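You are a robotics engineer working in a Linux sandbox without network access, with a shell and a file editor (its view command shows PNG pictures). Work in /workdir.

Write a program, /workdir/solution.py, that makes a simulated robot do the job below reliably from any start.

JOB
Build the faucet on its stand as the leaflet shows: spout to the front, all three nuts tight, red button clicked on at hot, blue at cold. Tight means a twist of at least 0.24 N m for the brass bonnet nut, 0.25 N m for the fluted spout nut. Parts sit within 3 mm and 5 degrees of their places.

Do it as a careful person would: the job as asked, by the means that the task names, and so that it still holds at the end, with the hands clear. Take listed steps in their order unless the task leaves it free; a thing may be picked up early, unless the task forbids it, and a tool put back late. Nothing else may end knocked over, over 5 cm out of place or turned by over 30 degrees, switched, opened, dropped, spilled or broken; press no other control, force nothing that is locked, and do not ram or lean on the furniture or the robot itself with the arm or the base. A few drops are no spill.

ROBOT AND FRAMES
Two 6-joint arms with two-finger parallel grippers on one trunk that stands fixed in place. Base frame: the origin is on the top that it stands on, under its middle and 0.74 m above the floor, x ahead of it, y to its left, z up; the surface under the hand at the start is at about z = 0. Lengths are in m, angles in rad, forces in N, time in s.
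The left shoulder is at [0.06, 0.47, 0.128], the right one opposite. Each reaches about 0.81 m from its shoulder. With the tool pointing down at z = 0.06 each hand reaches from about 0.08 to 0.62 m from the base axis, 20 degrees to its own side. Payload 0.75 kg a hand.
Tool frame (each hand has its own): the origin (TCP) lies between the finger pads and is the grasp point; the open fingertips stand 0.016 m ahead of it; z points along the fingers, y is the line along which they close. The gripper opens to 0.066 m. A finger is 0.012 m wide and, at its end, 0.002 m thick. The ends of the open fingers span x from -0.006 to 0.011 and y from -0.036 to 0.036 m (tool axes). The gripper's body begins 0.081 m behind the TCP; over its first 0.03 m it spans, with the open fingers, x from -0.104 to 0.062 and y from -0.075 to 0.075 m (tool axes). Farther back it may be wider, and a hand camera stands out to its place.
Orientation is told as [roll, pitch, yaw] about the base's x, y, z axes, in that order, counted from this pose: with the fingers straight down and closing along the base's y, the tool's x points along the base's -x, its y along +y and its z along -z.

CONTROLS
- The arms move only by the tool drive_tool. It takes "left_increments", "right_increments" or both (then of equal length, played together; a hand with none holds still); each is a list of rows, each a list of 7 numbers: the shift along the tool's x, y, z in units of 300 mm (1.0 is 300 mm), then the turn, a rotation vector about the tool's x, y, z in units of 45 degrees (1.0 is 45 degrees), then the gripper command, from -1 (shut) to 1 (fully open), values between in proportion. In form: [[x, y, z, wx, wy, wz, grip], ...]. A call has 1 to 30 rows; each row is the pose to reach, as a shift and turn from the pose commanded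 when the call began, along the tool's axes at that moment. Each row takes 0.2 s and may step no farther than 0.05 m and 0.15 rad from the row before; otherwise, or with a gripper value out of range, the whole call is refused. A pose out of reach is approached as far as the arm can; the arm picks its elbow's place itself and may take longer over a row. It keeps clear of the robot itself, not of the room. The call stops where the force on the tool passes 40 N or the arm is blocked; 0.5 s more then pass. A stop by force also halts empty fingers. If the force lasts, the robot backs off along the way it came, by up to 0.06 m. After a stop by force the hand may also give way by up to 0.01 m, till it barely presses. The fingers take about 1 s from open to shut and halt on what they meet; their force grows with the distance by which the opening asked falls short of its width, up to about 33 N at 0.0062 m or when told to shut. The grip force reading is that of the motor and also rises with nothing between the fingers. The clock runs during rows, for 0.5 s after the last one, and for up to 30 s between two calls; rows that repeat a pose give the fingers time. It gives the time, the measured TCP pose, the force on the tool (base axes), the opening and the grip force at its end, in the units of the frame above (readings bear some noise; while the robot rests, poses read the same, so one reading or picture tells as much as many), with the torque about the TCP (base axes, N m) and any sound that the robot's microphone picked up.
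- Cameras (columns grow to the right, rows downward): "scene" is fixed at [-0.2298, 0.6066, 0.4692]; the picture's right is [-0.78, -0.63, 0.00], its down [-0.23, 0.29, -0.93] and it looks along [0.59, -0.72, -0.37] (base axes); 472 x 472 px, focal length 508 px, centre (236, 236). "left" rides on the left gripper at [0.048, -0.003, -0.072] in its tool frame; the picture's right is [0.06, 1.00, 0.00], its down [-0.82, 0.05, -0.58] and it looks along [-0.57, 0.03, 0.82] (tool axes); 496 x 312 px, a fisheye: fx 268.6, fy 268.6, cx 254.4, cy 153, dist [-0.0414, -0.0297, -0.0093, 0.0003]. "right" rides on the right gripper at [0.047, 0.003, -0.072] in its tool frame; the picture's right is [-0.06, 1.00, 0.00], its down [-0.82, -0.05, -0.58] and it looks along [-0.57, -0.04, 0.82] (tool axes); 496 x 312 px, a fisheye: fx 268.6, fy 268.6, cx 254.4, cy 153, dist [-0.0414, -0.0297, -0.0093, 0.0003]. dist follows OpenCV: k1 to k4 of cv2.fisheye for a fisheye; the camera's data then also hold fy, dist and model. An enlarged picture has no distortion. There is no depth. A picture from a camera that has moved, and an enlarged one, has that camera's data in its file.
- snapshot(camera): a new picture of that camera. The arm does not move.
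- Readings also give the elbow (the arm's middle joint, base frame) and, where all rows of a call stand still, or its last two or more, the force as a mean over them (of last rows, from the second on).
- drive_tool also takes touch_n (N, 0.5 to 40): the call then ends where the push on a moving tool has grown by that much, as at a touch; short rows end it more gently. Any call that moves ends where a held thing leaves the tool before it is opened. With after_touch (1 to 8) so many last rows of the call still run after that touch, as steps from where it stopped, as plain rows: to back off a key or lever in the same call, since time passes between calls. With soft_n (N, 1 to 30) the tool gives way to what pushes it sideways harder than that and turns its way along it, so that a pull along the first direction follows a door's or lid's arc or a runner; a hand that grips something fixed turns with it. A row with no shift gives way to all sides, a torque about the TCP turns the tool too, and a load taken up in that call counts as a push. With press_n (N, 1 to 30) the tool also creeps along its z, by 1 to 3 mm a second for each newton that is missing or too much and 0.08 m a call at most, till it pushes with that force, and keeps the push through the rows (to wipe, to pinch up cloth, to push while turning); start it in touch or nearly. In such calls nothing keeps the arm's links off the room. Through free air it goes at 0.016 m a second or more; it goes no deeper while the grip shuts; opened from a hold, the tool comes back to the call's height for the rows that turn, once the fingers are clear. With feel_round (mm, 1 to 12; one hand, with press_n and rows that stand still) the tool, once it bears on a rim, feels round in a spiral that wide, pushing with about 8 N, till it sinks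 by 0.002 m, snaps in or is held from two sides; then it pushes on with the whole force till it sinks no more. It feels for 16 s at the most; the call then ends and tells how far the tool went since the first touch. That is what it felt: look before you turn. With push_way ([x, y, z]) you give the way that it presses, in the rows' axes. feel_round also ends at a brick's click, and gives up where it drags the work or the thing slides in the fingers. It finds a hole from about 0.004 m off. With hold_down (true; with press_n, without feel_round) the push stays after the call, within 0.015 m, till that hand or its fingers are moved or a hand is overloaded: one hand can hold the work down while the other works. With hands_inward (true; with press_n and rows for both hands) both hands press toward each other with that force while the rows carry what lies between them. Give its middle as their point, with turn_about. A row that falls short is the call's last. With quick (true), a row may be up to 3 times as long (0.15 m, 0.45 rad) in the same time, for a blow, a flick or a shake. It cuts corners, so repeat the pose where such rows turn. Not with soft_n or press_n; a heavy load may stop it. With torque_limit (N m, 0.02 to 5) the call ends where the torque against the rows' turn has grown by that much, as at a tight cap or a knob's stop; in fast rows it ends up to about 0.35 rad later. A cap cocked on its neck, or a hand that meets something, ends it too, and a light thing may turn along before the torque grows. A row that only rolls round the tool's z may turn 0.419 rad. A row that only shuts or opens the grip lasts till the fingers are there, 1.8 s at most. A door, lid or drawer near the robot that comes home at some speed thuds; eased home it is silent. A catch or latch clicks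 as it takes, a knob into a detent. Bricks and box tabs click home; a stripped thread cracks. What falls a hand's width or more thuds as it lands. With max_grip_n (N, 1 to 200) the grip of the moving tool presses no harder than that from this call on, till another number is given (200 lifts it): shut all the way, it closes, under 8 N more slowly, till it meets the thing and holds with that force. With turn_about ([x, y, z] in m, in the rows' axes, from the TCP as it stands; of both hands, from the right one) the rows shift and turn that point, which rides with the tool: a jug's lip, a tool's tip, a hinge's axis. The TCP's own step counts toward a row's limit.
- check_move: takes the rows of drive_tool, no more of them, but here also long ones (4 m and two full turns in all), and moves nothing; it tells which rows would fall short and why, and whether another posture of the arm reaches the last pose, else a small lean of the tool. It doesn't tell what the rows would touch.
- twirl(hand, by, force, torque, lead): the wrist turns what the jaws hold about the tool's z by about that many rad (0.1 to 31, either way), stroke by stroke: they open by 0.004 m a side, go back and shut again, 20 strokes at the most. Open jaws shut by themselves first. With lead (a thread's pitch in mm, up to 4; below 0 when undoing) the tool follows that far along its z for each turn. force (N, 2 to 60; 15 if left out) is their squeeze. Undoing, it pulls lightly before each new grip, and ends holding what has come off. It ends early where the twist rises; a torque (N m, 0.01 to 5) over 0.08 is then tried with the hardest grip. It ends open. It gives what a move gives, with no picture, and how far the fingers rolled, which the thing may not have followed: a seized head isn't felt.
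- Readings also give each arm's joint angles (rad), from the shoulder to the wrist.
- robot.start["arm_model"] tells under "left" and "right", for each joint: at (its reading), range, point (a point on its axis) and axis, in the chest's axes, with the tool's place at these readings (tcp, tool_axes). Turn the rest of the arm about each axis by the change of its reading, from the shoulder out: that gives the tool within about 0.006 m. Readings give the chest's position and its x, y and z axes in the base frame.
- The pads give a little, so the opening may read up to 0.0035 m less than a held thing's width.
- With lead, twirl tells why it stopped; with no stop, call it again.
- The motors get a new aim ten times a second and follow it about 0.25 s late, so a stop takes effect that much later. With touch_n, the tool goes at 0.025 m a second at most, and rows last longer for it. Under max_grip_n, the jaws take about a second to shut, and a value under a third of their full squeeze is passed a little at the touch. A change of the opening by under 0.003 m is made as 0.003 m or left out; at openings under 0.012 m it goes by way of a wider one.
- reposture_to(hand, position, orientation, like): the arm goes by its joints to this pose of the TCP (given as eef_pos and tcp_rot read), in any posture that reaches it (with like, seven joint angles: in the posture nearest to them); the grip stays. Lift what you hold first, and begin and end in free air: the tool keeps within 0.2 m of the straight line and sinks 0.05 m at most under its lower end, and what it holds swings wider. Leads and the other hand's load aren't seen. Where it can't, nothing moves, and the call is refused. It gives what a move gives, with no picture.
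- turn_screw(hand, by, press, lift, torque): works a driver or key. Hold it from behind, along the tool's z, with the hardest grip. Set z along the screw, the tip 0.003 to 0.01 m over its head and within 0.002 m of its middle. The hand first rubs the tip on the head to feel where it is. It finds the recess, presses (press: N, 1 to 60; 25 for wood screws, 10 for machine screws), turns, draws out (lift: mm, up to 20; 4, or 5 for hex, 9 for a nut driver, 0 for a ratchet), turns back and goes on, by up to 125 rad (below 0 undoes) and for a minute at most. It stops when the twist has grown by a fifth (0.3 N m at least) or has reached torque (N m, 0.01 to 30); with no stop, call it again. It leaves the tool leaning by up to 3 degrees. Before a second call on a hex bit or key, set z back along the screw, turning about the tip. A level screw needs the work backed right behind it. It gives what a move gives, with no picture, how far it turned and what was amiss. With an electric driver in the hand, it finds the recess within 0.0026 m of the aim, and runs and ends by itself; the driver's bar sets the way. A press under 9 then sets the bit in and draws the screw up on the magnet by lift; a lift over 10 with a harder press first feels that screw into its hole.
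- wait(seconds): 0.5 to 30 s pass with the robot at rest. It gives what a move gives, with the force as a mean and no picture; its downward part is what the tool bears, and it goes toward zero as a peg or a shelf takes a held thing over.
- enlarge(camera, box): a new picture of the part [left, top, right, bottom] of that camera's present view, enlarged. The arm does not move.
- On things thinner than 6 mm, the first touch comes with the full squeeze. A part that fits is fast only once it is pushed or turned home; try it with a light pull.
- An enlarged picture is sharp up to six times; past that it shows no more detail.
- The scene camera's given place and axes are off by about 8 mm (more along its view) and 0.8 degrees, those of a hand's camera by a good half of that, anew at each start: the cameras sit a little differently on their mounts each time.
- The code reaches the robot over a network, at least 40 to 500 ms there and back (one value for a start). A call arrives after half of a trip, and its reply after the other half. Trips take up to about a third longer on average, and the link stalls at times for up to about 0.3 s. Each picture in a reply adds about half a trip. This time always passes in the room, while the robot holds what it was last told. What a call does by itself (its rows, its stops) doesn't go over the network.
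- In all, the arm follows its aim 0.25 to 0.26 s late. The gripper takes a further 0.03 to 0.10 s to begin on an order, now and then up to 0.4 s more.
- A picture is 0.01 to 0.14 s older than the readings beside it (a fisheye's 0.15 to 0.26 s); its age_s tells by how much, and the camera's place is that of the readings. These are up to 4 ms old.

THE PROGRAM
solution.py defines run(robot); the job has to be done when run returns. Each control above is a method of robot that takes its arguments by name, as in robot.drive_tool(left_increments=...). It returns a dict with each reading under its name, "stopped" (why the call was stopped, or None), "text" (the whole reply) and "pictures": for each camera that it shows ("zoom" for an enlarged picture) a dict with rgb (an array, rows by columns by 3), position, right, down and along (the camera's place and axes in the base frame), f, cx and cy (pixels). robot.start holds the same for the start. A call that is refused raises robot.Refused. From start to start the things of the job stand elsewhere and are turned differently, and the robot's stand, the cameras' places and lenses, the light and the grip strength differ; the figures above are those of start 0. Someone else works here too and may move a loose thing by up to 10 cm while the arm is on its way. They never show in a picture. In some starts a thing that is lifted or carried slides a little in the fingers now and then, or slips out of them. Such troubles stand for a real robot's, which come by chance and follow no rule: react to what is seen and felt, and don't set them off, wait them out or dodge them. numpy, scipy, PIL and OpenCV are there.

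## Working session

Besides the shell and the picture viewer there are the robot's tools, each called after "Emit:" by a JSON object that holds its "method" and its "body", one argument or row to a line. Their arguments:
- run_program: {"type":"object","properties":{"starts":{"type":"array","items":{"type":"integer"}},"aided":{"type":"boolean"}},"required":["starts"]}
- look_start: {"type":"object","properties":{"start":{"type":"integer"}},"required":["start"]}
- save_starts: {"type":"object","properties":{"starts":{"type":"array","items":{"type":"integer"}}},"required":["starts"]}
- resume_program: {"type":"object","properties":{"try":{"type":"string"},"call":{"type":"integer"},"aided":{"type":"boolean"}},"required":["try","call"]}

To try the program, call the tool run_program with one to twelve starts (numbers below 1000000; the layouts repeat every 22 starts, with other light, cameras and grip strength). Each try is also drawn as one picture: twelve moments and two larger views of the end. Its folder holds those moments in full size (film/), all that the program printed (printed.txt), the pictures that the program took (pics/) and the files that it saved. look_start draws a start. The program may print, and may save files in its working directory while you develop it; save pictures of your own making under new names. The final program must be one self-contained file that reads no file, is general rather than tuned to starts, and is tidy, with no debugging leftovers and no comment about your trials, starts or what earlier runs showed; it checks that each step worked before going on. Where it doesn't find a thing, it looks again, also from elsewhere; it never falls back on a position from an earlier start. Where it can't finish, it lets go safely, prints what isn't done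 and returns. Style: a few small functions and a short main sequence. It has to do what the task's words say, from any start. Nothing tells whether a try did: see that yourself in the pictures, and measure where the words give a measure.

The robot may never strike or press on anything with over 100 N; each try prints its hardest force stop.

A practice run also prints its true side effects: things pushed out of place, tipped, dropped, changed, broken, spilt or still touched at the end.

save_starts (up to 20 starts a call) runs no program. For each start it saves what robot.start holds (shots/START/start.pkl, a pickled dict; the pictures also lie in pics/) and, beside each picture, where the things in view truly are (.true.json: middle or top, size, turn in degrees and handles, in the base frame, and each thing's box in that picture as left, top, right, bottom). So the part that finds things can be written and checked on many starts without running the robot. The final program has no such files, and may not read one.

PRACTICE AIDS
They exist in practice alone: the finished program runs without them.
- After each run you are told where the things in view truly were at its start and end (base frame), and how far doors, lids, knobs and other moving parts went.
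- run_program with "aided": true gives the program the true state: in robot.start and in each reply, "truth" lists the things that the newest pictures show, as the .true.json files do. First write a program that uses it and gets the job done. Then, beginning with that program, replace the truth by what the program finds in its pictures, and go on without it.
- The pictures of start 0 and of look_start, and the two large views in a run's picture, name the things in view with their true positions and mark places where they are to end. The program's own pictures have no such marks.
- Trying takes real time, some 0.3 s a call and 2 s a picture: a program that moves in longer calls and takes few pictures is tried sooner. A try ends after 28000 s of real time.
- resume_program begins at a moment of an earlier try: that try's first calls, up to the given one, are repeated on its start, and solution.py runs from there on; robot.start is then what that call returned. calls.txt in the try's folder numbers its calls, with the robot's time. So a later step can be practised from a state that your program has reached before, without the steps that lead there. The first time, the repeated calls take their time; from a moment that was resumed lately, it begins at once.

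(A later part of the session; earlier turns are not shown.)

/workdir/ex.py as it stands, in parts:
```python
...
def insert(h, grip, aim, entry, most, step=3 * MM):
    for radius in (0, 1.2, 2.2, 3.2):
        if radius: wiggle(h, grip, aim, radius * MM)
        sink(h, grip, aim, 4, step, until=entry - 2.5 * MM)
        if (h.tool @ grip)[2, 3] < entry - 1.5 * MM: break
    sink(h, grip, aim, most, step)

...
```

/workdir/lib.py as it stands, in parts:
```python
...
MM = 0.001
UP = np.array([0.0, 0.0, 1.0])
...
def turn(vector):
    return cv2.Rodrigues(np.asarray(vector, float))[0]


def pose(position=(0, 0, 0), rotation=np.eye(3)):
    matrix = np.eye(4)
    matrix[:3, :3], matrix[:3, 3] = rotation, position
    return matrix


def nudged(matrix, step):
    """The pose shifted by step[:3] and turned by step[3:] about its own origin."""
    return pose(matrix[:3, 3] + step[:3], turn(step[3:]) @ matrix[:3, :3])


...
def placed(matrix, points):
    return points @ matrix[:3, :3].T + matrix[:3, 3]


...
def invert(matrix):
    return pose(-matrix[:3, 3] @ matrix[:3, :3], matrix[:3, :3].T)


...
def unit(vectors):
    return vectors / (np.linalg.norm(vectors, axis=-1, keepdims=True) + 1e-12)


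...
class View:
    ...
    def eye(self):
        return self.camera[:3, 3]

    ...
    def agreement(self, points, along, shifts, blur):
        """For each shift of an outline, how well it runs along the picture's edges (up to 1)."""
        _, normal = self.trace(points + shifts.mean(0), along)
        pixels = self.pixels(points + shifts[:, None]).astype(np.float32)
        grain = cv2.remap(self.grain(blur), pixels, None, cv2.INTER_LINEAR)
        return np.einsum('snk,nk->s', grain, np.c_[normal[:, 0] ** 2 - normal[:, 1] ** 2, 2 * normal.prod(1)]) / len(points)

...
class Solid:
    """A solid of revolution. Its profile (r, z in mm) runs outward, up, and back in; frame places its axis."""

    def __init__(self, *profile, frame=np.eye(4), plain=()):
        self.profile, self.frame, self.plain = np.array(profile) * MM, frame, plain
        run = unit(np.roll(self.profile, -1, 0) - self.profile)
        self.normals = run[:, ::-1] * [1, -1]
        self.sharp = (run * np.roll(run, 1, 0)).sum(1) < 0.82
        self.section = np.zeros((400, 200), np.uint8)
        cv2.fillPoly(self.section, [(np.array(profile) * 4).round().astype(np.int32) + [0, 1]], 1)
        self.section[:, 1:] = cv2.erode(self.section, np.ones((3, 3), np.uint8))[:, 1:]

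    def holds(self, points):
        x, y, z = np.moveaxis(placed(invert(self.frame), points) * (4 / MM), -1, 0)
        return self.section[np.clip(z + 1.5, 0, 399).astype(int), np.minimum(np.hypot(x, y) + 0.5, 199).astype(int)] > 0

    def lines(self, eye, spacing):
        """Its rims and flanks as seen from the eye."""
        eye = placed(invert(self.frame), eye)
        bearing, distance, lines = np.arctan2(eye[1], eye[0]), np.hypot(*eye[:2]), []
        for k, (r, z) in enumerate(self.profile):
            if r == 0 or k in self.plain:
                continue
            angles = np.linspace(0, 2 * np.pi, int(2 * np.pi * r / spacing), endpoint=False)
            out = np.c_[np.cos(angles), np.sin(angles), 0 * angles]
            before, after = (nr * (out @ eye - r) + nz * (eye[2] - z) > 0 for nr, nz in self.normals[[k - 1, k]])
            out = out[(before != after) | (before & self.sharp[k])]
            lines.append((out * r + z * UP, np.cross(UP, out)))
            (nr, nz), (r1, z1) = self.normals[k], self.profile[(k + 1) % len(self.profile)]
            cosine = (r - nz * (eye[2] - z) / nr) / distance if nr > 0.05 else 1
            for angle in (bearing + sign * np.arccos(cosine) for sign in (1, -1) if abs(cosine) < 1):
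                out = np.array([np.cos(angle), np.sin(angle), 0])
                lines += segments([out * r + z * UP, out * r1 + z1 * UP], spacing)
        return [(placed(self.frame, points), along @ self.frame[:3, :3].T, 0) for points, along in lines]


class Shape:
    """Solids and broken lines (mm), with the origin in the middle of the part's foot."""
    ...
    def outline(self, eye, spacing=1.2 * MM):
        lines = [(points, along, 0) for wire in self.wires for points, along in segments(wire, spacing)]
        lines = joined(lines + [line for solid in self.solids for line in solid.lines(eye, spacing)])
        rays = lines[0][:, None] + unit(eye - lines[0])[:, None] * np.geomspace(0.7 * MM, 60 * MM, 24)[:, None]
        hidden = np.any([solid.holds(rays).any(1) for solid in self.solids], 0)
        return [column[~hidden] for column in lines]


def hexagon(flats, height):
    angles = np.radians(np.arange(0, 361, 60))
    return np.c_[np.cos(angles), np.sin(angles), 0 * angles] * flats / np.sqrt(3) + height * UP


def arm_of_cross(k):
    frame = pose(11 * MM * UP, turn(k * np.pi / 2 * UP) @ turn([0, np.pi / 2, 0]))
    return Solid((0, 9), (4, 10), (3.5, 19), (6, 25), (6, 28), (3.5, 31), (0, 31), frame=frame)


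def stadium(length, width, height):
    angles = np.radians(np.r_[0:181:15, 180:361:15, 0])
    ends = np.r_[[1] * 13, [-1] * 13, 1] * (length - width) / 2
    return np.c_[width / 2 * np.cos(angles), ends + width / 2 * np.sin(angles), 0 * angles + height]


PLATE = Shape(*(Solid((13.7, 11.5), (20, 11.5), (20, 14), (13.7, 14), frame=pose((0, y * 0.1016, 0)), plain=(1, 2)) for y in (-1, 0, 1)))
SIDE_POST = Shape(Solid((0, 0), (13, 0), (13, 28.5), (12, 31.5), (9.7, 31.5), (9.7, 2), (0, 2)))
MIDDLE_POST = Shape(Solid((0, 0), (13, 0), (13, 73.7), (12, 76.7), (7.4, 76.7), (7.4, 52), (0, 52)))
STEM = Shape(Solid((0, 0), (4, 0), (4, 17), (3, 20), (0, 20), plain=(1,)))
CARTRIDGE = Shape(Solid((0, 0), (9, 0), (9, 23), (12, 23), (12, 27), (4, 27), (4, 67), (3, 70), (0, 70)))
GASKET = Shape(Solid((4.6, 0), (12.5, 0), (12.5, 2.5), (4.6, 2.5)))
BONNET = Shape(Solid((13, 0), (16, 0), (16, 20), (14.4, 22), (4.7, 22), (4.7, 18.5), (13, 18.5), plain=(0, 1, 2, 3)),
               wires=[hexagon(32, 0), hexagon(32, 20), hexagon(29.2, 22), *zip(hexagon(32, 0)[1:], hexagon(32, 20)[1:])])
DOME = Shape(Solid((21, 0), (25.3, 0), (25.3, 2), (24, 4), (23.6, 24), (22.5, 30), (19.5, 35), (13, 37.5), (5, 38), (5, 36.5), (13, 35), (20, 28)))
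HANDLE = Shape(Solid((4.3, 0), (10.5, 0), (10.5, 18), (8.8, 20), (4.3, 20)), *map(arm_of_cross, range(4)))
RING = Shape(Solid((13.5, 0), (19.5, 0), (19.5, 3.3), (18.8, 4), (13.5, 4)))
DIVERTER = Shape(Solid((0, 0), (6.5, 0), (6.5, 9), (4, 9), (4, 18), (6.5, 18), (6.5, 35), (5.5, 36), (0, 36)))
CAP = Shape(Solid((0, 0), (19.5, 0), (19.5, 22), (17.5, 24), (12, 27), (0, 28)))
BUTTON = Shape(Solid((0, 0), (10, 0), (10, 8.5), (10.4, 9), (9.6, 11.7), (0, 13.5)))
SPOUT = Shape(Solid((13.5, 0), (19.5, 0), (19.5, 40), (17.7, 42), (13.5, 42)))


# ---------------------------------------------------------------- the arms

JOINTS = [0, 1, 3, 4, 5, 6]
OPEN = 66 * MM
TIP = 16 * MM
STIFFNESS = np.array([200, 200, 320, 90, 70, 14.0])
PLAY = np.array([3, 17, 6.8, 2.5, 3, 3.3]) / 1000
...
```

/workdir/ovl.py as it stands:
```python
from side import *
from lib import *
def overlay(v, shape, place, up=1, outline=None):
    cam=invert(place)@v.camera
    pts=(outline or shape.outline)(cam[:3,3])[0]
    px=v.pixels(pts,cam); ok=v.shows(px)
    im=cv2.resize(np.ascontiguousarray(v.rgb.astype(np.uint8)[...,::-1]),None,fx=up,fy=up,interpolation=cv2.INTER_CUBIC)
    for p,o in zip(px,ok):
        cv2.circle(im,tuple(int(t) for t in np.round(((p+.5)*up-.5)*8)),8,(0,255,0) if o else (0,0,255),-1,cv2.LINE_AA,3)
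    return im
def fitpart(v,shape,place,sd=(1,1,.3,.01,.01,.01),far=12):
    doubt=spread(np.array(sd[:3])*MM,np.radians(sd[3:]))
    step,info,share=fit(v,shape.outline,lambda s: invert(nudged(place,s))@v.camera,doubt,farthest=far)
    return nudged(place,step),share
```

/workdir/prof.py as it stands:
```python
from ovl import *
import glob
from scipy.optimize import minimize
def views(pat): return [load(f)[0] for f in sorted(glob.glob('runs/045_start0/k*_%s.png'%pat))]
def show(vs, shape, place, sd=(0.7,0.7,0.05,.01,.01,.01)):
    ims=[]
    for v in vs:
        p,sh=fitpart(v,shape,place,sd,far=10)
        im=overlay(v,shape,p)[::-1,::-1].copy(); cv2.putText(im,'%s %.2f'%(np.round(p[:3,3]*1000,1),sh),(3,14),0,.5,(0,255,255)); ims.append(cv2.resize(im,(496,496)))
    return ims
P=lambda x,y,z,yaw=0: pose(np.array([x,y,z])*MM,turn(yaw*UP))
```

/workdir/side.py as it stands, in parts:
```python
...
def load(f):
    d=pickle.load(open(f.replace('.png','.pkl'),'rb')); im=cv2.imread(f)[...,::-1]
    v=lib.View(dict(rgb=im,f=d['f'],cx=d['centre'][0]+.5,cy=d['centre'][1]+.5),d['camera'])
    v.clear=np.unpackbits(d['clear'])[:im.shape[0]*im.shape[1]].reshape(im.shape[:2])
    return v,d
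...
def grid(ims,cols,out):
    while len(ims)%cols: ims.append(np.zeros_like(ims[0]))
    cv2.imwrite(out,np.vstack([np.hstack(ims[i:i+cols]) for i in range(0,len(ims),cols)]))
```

View /workdir/v/a.png

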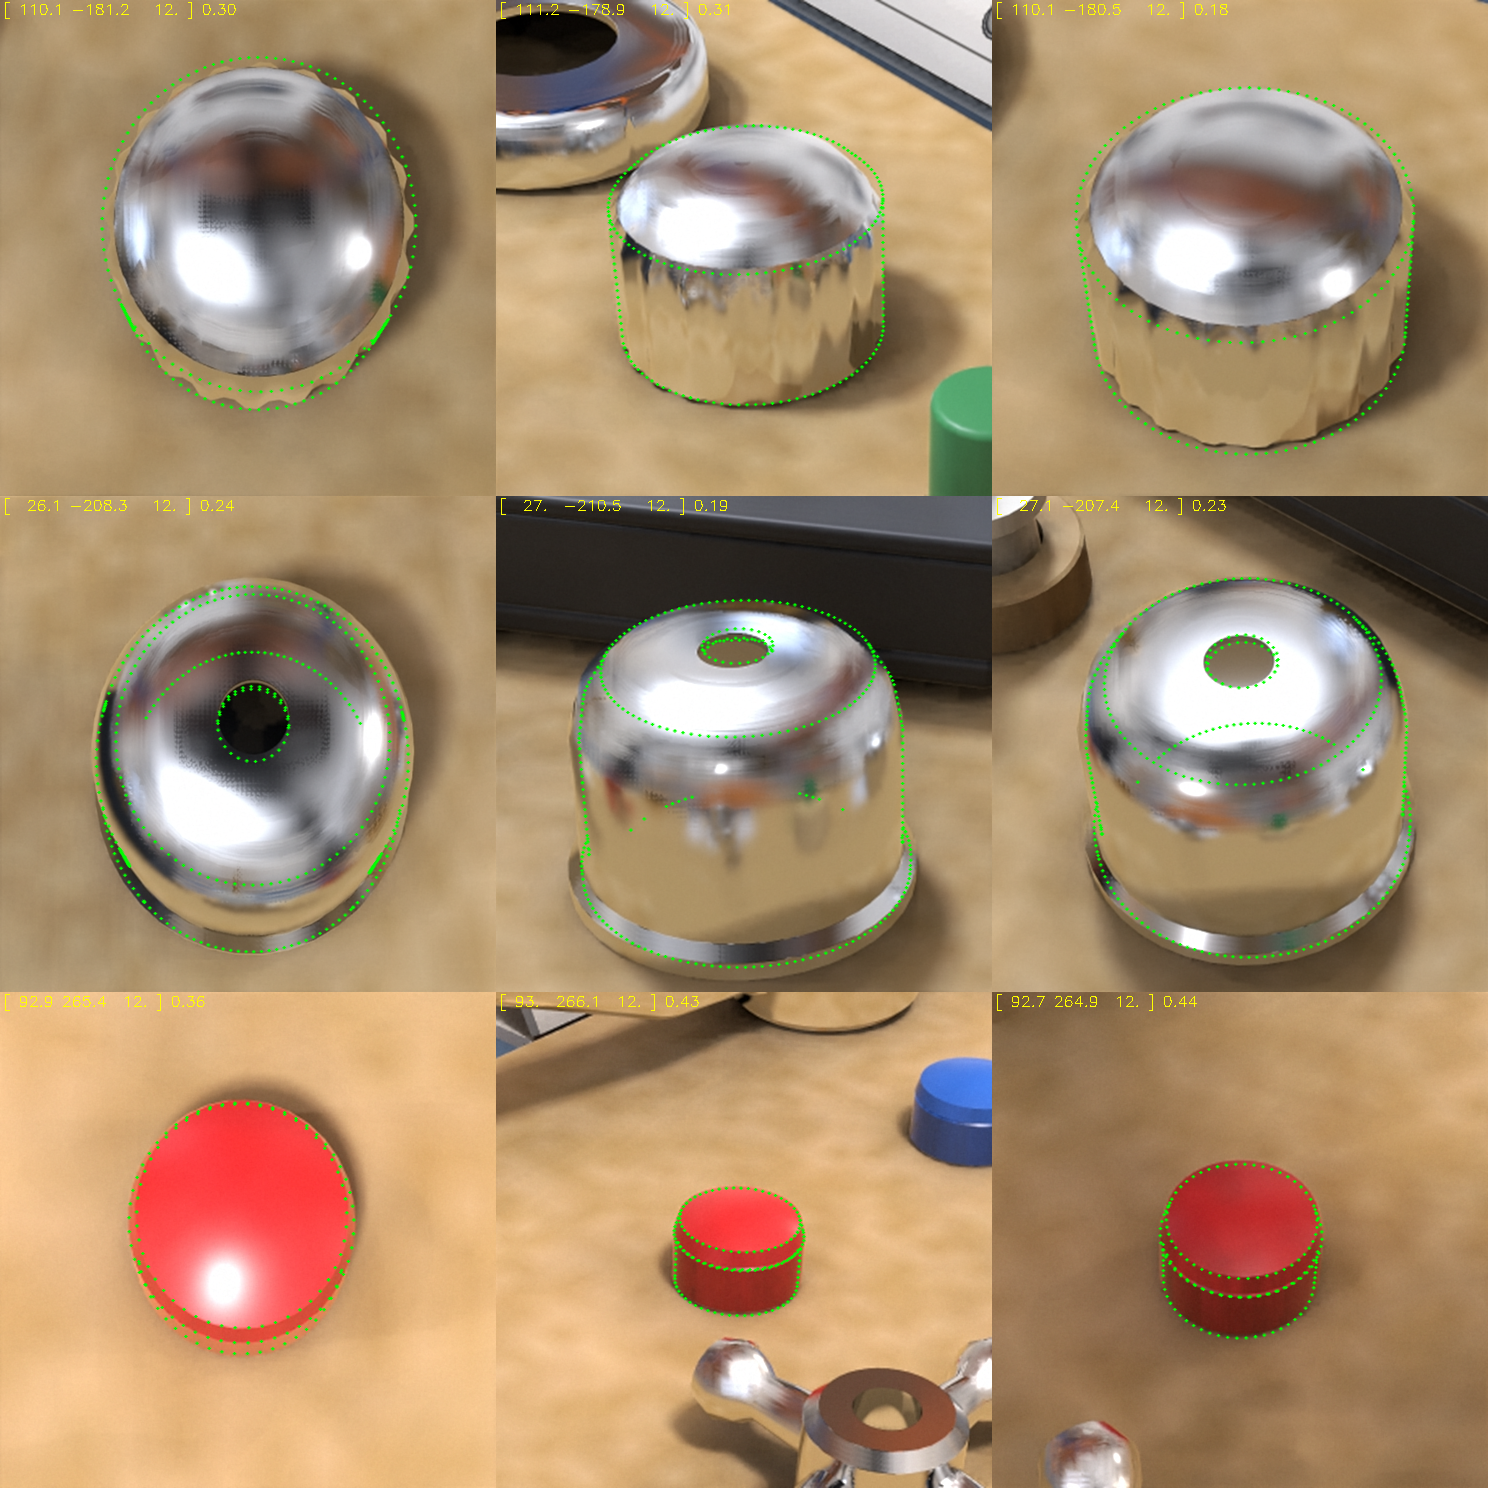

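```bash
cd /workdir; cat >> prof.py <<'E'
def optimise(vs, build, x0, place, prior=1.0, free=(0,1)):
    x0=np.array(x0,float); n=len(x0)
    def parts(x): return x[:n], x[n:].reshape(-1,2)
    def cost(x,blur):
        p,sh=parts(x); shape=build(p); c=0
        for v,s in zip(vs,sh):
            pl=nudged(place,np.r_[s*MM,0,0,0,0])
            pts,al,_=shape.outline(placed(invert(pl),v.eye),0.8*MM)
            c-=v.agreement(placed(pl,pts),al@pl[:3,:3].T,np.zeros((1,3)),blur)[0]
        return c/len(vs)+0.002*((p-x0)**2).sum()/prior**2+0.02*((sh-sh.mean(0))**2).sum()+0.002*(sh.mean(0)**2).sum()
    x=np.r_[x0,np.zeros(2*len(vs))]
    for blur,st in ((5,0.6),(3,0.3),(2,0.2),(1.5,0.1)):
        best=cost(x,blur)
        for it in range(8):
            imp=False
            for i in range(len(x)):
                for d in (st,-st):
                    while True:
                        y=x.copy(); y[i]+=d; c=cost(y,blur)
                        if c<best-1e-5: x,best,imp=y,c,True
                        else: break
            if not imp: break
    print(np.round(x[:n],1).tolist(),np.round(x[n:],1),round(best,3))
    return build(x[:n])
E
cat > t1.py <<'E'
from prof import *
ims=[]
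vs=views('cap'); pl=P(110,-180,12)
s=optimise(vs,lambda p:Shape(Solid((0,0),(p[0],0),(p[0],p[1]),(p[2],p[3]),(11,p[4]),(0,28),plain=(2,)),),[18.8,21,17.6,24,27],pl)
ims+=show(vs,s,pl)
vs=views('dome'); pl=P(27,-208,12)
s=optimise(vs,lambda p:Shape(Solid((0,0),(p[0],0),(p[0],p[1]),(p[2],p[3]),(p[4],24),(p[5],30),(p[6],34),(15,p[7]),(p[8],p[9]),(p[8],30),(0,30))),[26,2,24.5,4,24,23,20,36.8,5,38],pl)
ims+=show(vs,s,pl)
vs=views('button'); pl=P(93,265,12)
s=optimise(vs,lambda p:Shape(Solid((0,0),(p[0],0),(p[0],p[1]),(p[2],p[3]),(0,13.8))),[10,9,9.7,12],pl)
ims+=show(vs,s,pl)
grid(ims,3,'v/a.png')
E
time python3 t1.py
```

```text
[19.4, 19.8, 16.9, 23.7, 27.0] [ 0.  -1.2  0.3 -0.1  0.7 -0.2] -0.463
[26.6, 1.7, 24.9, 4.2, 24.2, 22.9, 18.8, 36.4, 4.8, 38.2] [ 0.1 -0.6 -1.2 -0.9 -0.3  0.2] -0.492
[10.4, 9.2, 9.8, 11.6] [ 0.1  0.4  0.3  0.6  0.1 -0.4] -0.688
real	0m5.420s
user	0m5.484s
sys	0m0.116s
```

View /workdir/v/a.png

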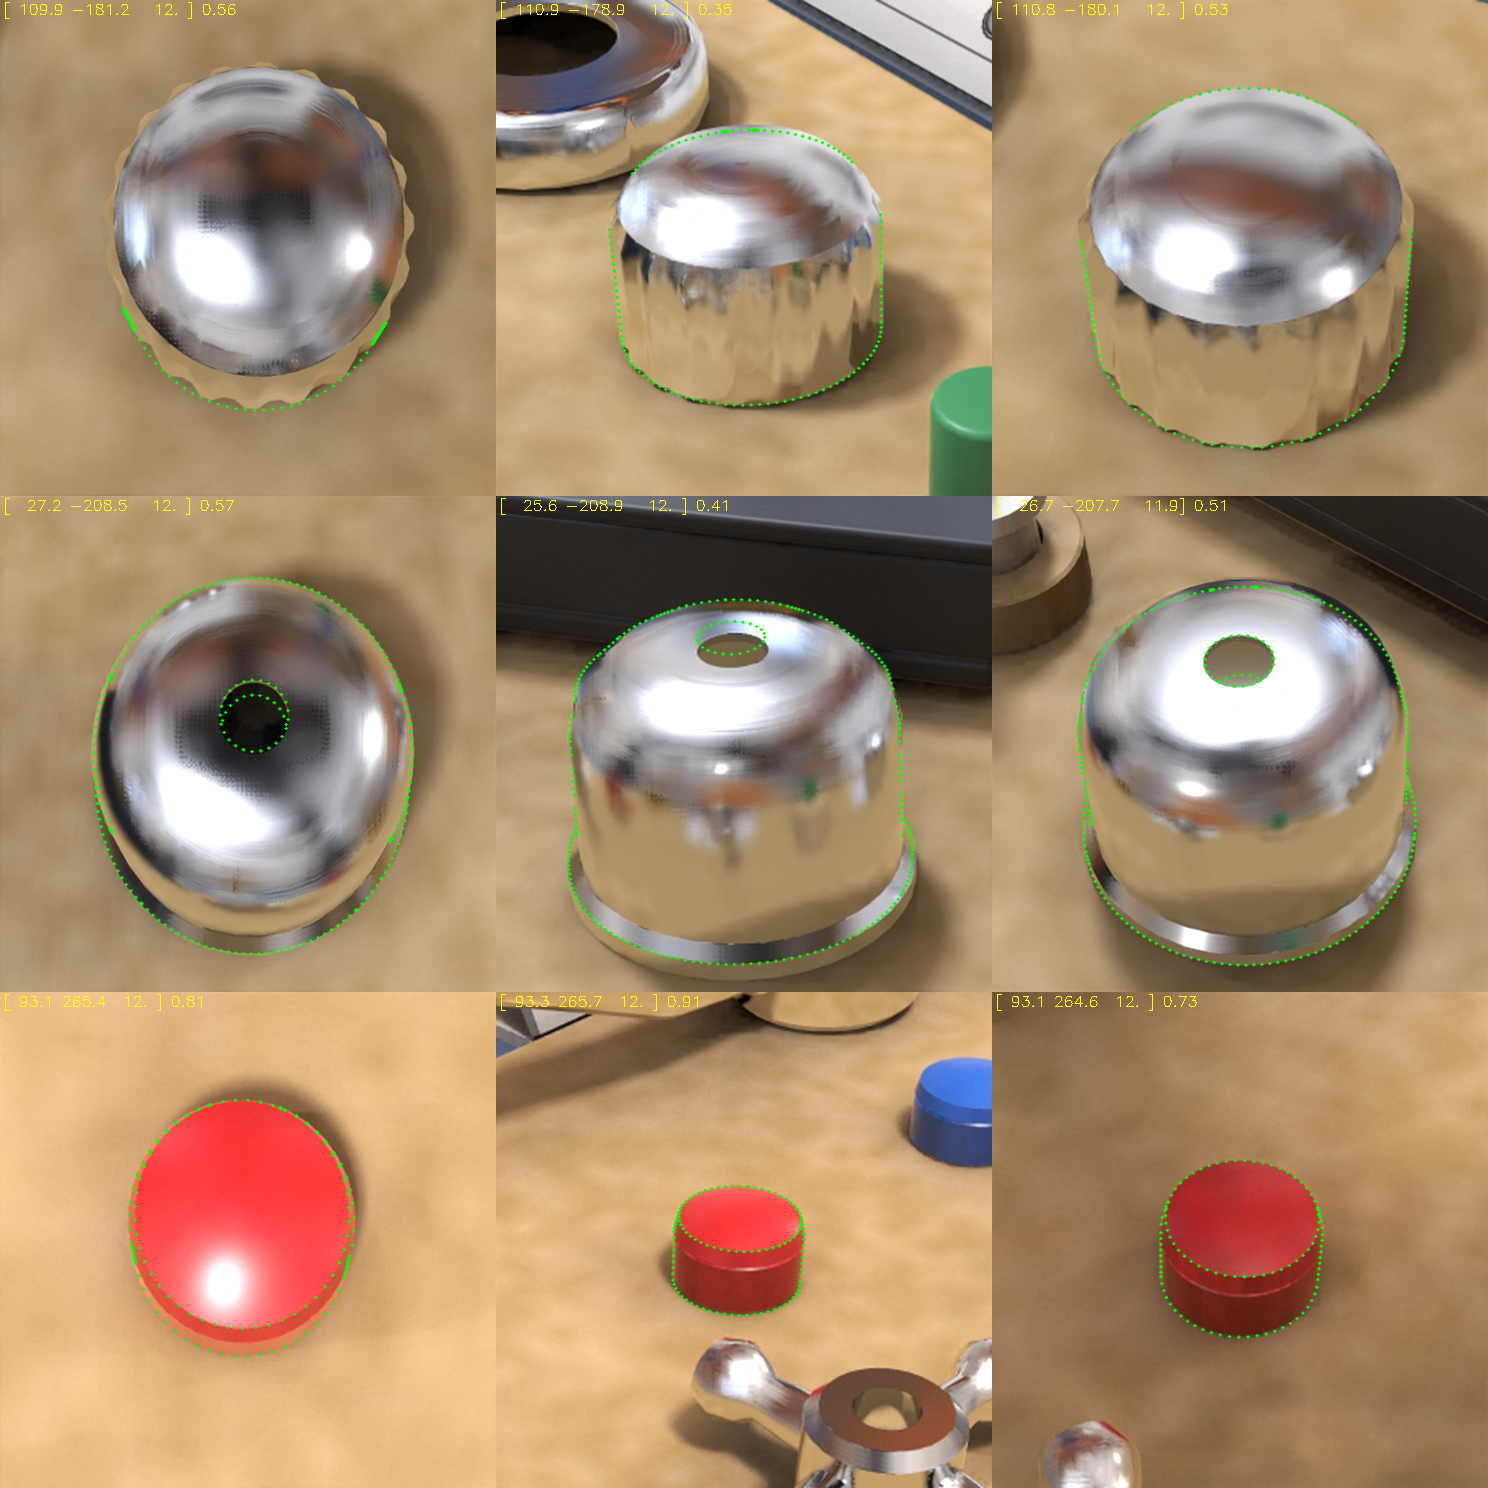

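```bash
cd /workdir; python3 - <<'E'
s=open('src/b_shapes.py').read()
s=s.replace('''    """A solid of revolution. Its profile (r, z in mm) runs outward, up, and back in; frame places its axis."""

    def __init__(self, *profile, frame=np.eye(4), plain=()):
        self.profile, self.frame, self.plain = np.array(profile) * MM, frame, plain
        run = unit(np.roll(self.profile, -1, 0) - self.profile)
        self.normals = run[:, ::-1] * [1, -1]
        self.sharp = (run * np.roll(run, 1, 0)).sum(1) < 0.82
''','''    """A solid of revolution. Its profile (r, z in mm) runs outward, up, and back in; frame places its axis.

    Smooth corners of the profile show only against the background, plain ones not at all.
    """

    def __init__(self, *profile, frame=np.eye(4), smooth=(), plain=()):
        self.profile, self.frame, self.smooth, self.plain = np.array(profile) * MM, frame, smooth, plain
        self.normals = unit(np.roll(self.profile, -1, 0) - self.profile)[:, ::-1] * [1, -1]
''').replace("(before & self.sharp[k])","(before & (k not in self.smooth))")
open('src/b_shapes.py','w').write(s)
E
cat src/[a-z]_*.py > lib.py
cat > t1.py <<'E'
from prof import *
ims=[]
vs=views('cap'); pl=P(110,-180,12)
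s=optimise(vs,lambda p:Shape(Solid((0,0),(p[0],0),(p[0],p[1]),(p[2],p[3]),(11,p[4]),(0,28),smooth=(2,4)),),[18.8,21,17.6,24,27],pl)
ims+=show(vs,s,pl)
vs=views('dome'); pl=P(27,-208,12)
s=optimise(vs,lambda p:Shape(Solid((0,0),(p[0],0),(p[0],p[1]),(p[2],p[3]),(p[4],24),(p[5],30),(p[6],34),(15,p[7]),(p[8],p[9]),(p[8],30),(0,30),smooth=(4,5,6,7),plain=(9,))),[26,2,24.5,4,24,23,20,36.8,5,38],pl)
ims+=show(vs,s,pl)
vs=views('hub'); pl=P(148.8,172,13)
s=optimise(vs,lambda p:Shape(Solid((13.5,0),(p[0],0),(p[0],p[1]),(p[2],p[3]),(p[4],p[3]))),[19.5,40,17.7,42,13.5],pl)
ims+=show(vs,s,pl)
grid(ims,3,'v/a.png')
E
time python3 t1.py
```

```text
[19.2, 19.3, 17.9, 23.3, 29.0] [-0.2 -1.2  0.1 -0.6  0.  -0.7] -0.493
[26.6, 0.1, 24.4, 4.9, 24.2, 23.0, 18.9, 36.4, 4.9, 38.1] [ 0.1 -0.5 -1.1 -0.9 -0.2  0.2] -0.501
[19.0, 41.7, 18.9, 41.8, 14.5] [1.  1.3 1.2 0.1 1.7 0.9] -0.293
real	0m7.285s
user	0m7.313s
sys	0m0.125s
```

View /workdir/v/a.png

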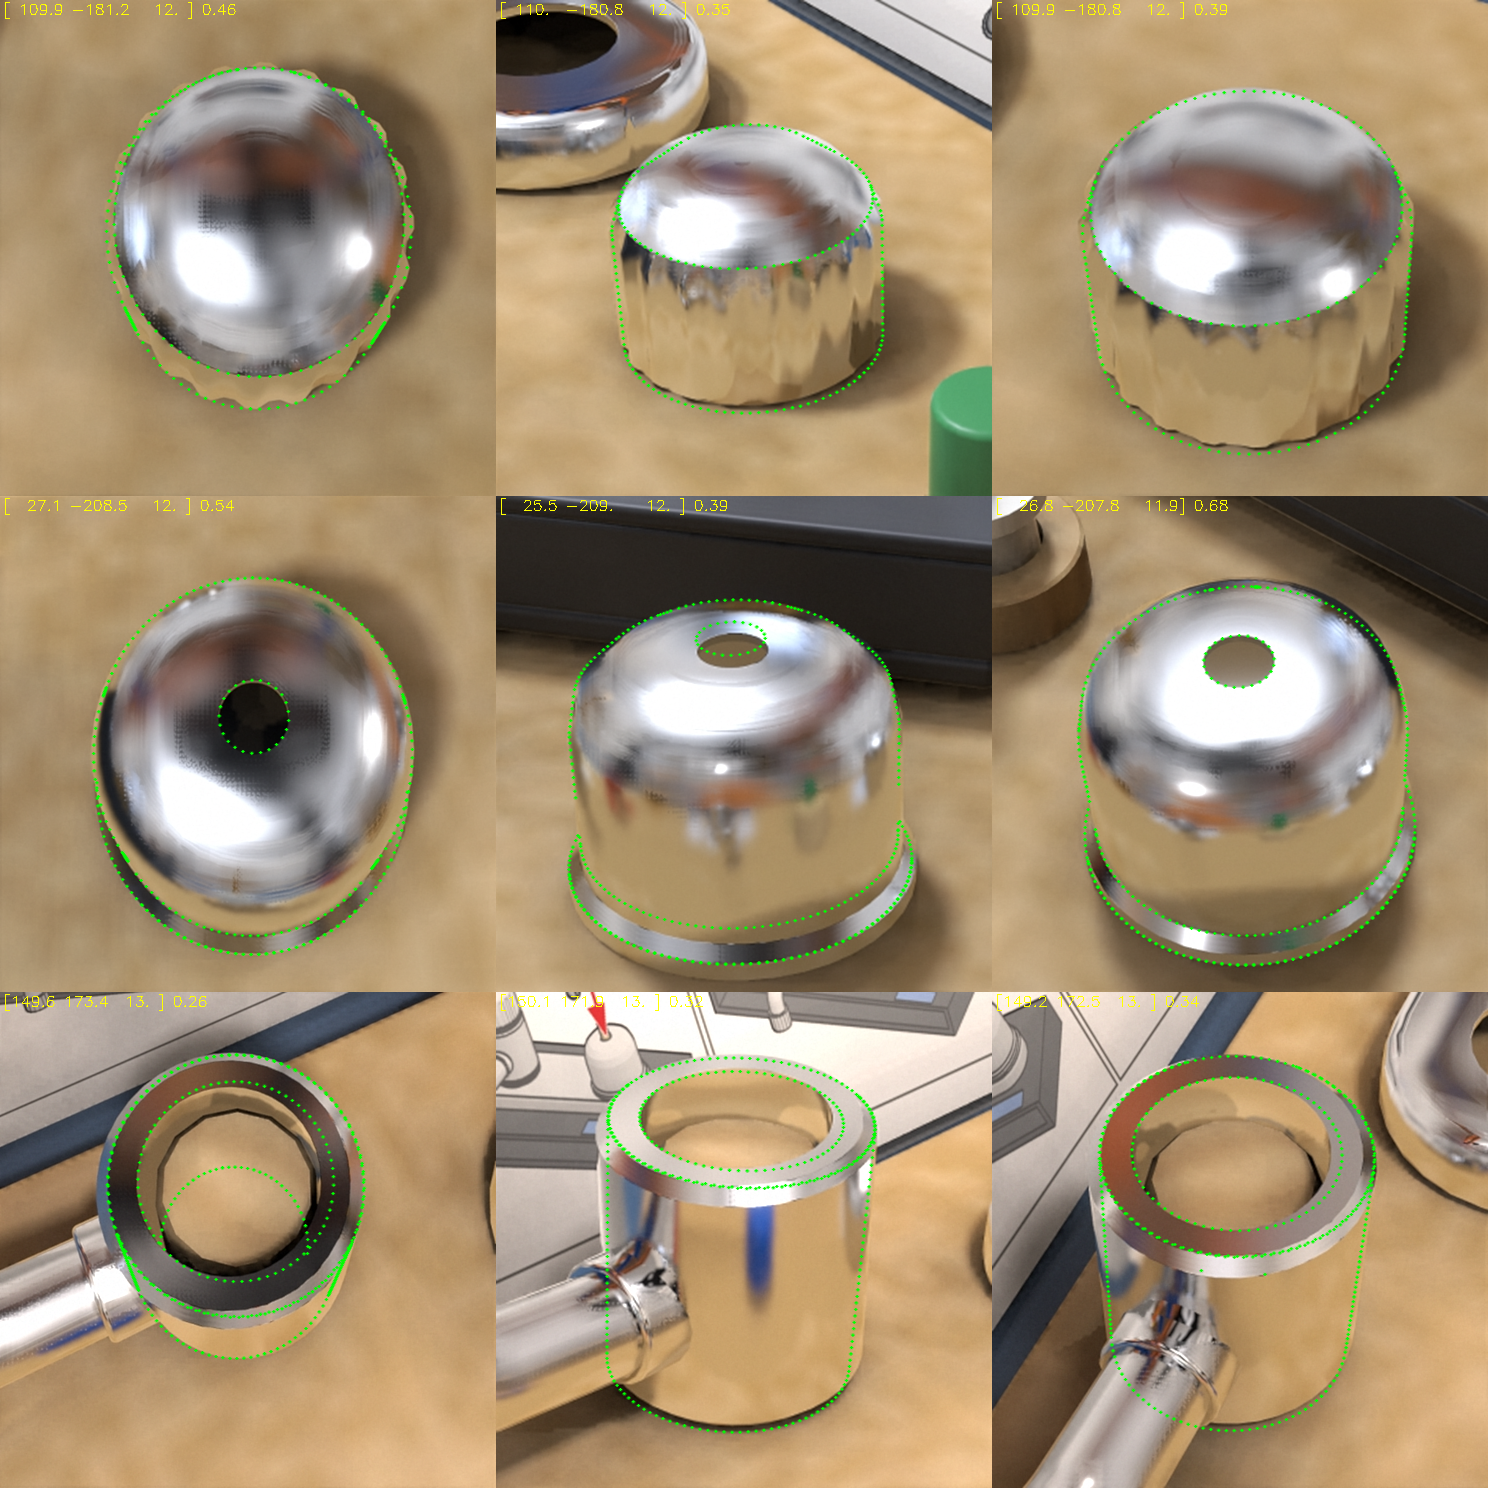

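```bash
cd /workdir; cat > t1.py <<'E'
from prof import *
ims=[]
vs=views('dome'); pl=P(26.7,-208.4,12)
s=optimise(vs,lambda p:Shape(Solid((0,0),(p[0],0),(p[0],2),(p[1],4),(p[2],24),(p[3],30),(p[4],34),(15,p[5]),(4.9,38),(4.9,30),(0,30),smooth=(4,5,6,7),plain=(9,))),[26.2,24.5,24,23,20,36.8],pl)
def rod(a,b,r):
    a,b=np.array(a,float),np.array(b,float); d=b-a; L=np.linalg.norm(d)
    return Solid((0,0),(r,0),(r,L),(0,L),frame=pose(np.array([a[0],0,a[1]])*MM,turn([0,np.arctan2(d[0],d[1]),0])),smooth=(1,2),plain=(2,))
pl=pose(np.array([149.5,172,12.8])*MM,turn(np.pi/2*UP)@turn([0,np.radians(3),0]))
vs=views('hub')
s=optimise(vs,lambda p:Shape(Solid((13.5,0),(p[0],0),(p[0],40),(p[1],42),(p[2],42),plain=(0,))),[20,18,13.5],pl)
sp=Shape(Solid((13.5,0),(20,0),(20,40),(18,42),(13.5,42),plain=(0,)),rod((19,20),(48,22),7.8),rod((48,22),(132,62),7.8),rod((132,62),(150,61),7.8),rod((160,27),(160,46),10))
ims+=show(vs,s,pl)+show(views('spout')+views('nozzle')[1:],sp,pl)
vs=views('plate'); pl=P(120,0,12)
pp=Shape(*(Solid((13.7,11.5),(20,11.5),(20,14),(13.7,14),frame=pose((0,y*0.1016,0)),plain=(0,1,2)) for y in (-1,0,1)),wires=[stadium(260,56,0),stadium(250,46,14)])
ims+=show(vs[:2],pp,pl)
grid(ims,3,'v/a.png')
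E
time python3 t1.py
```

```text
[26.3, 23.9, 22.9, 22.1, 19.8, 36.5] [ 0.1  0.   0.  -0.3  0.1  0.5] -0.418
[20.0, 18.0, 13.7] [ 0.5  0.2  1.5 -2.   0.4 -1.3] -0.479
real	0m4.782s
user	0m4.831s
sys	0m0.110s
```

View /workdir/v/a.png

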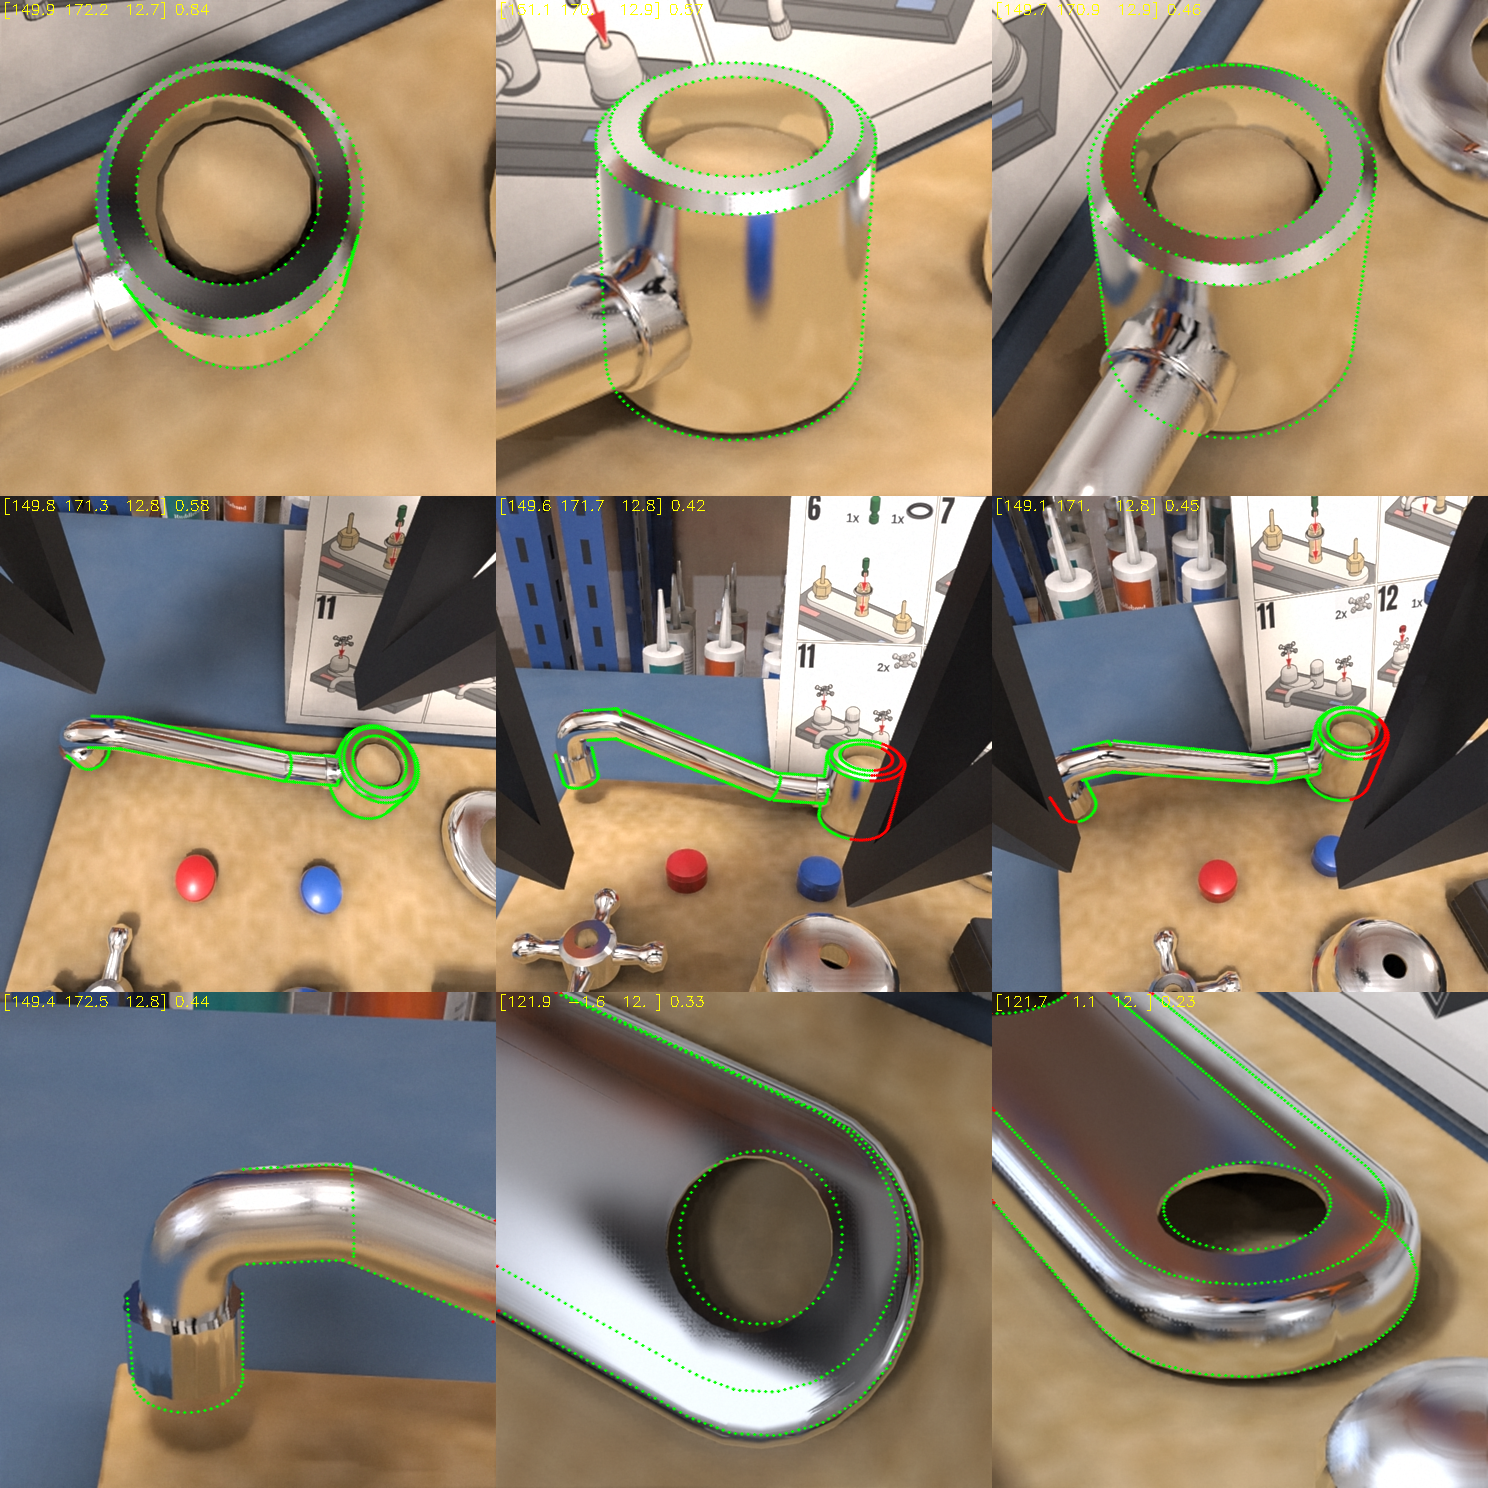

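```bash
cd /workdir; python3 - <<'E'
s=open('src/b_shapes.py').read()
i=s.index('def arm_of_cross')
s=s[:i]+'''def arm_of_cross(k):
    frame = pose(11 * MM * UP, turn(k * np.pi / 2 * UP) @ turn([0, np.pi / 2, 0]))
    return Solid((0, 9), (4, 10), (3.5, 19), (6, 25), (6, 28), (3.5, 31), (0, 31), frame=frame, smooth=range(7))


def rod(start, end, radius):
    """A round rod between two points (x, z)."""
    run = np.subtract(end, start)
    frame = pose(np.insert(start, 1, 0) * MM, turn([0, np.arctan2(*run), 0]))
    return Solid((0, 0), (radius, 0), (radius, np.hypot(*run)), (0, np.hypot(*run)), frame=frame, smooth=[1], plain=[2])


def hole_of_plate(y):
    return Solid((13.7, 11.5), (20, 11.5), (20, 14), (13.7, 14), frame=pose((0, y, 0)), plain=(0, 1, 2))


PLATE = Shape(*map(hole_of_plate, (-0.1016, 0, 0.1016)))
SIDE_POST = Shape(Solid((0, 0), (13, 0), (13, 28.5), (12, 31.5), (9.7, 31.5), (9.7, 2), (0, 2), smooth=[2]))
MIDDLE_POST = Shape(Solid((0, 0), (13, 0), (13, 73.7), (12, 76.7), (7.4, 76.7), (7.4, 52), (0, 52), smooth=[2]))
STEM = Shape(Solid((0, 0), (4, 0), (4, 17), (3, 20), (0, 20), smooth=[2], plain=[1]))
CARTRIDGE = Shape(Solid((0, 0), (9, 0), (9, 23), (12, 23), (12, 27), (4, 27), (4, 67), (3, 70), (0, 70), smooth=[6]))
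GASKET = Shape(Solid((4.6, 0), (12.5, 0), (12.5, 2.5), (4.6, 2.5)))
BONNET = Shape(Solid((13, 0), (16, 0), (16, 20), (14.4, 22), (4.7, 22), (4.7, 18.5), (13, 18.5), plain=(0, 1, 2, 3, 6)),
               wires=[hexagon(32, 0), hexagon(32, 20), hexagon(29.2, 22), *zip(hexagon(32, 0)[1:], hexagon(32, 20)[1:])])
DOME = Shape(Solid((0, 0), (26.3, 0), (26.3, 2), (24.2, 4), (23.8, 24), (22.7, 30), (19.5, 34.2), (15, 36.5), (4.9, 38), (4.9, 30), (0, 30),
                   smooth=(4, 5, 6, 7), plain=[9]))
HANDLE = Shape(Solid((4.3, 0), (10.5, 0), (10.5, 18), (8.8, 20), (4.3, 20)), *map(arm_of_cross, range(4)))
RING = Shape(Solid((13.5, 0), (19.5, 0), (19.5, 3.3), (18.8, 4), (13.5, 4), smooth=[2]))
DIVERTER = Shape(Solid((0, 0), (6.5, 0), (6.5, 9), (4, 9), (4, 18), (6.5, 18), (6.5, 35), (5.5, 36), (0, 36), smooth=[6]))
CAP = Shape(Solid((0, 0), (19.1, 0), (19.1, 20), (17.9, 23.3), (11, 28), (0, 29), smooth=(2, 4)))
BUTTON = Shape(Solid((0, 0), (10.4, 0), (10.4, 9.2), (9.8, 11.6), (0, 13.8), smooth=[2]))
HUB = Solid((13.7, 0), (20, 0), (20, 40), (18, 42), (13.7, 42), plain=[0])
SPOUT = Shape(HUB, rod((19, 20), (48, 22), 7.8), rod((48, 22), (132, 62), 7.8), rod((132, 62), (150, 61), 7.8), rod((160, 28), (160, 46), 10))
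'''
open('src/b_shapes.py','w').write(s)
E
cat src/[a-z]_*.py > lib.py
cat > t1.py <<'E'
from prof import *
ims=[]
ims+=show(views('ring'),RING,P(151,-245,20))+show(views('handle'),HANDLE,P(40,-298,12),(1,1,.05,.01,.01,3))+show(views('nut'),BONNET,P(-37,-315,12),(1,1,.05,.01,.01,3))
ims+=show(views('cart'),CARTRIDGE,P(-43,-195,12))+show(views('gasket'),GASKET,P(-43,-252,20.4))+show(views('div'),DIVERTER,P(95,-250,12))
grid(ims,3,'v/a.png')
import pickle
T=pickle.load(open('runs/044_start13/truth.pkl','rb')); print(T[0]); print(sorted({t['name'] for t in T}))
v,_=load('runs/044_start13/k002_right_half.png'); print(v.f,v.rgb.shape)
st=pickle.load(open('shots/0/start.pkl','rb')); print(st['arm_model']['right']['range'])
E
python3 t1.py
```

```text
{'name': 'chrome deck plate', 'centre': [0.409, -0.08, 0.019], 'size': [0.26, 0.056, 0.014], 'yaw': -90.0, 'tilt': 0, 'foot_top_z': [0.012, 0.026]}
['brass bonnet nut', 'chrome deck plate', 'chrome dome', 'cross handle', 'fiber gasket', 'red index button', 'spout seal ring', 'spray diverter', 'swing spout', 'valve cartridge']
367.4 (496, 496, 3)
[[-3.05433, 3.05433], [-1.81514, 1.22173], [0.0, 0.0], [0.03491, 3.10669], [-3.05433, 3.05433], [-1.8326, 2.19911], [-3.05433, 3.05433]]
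```

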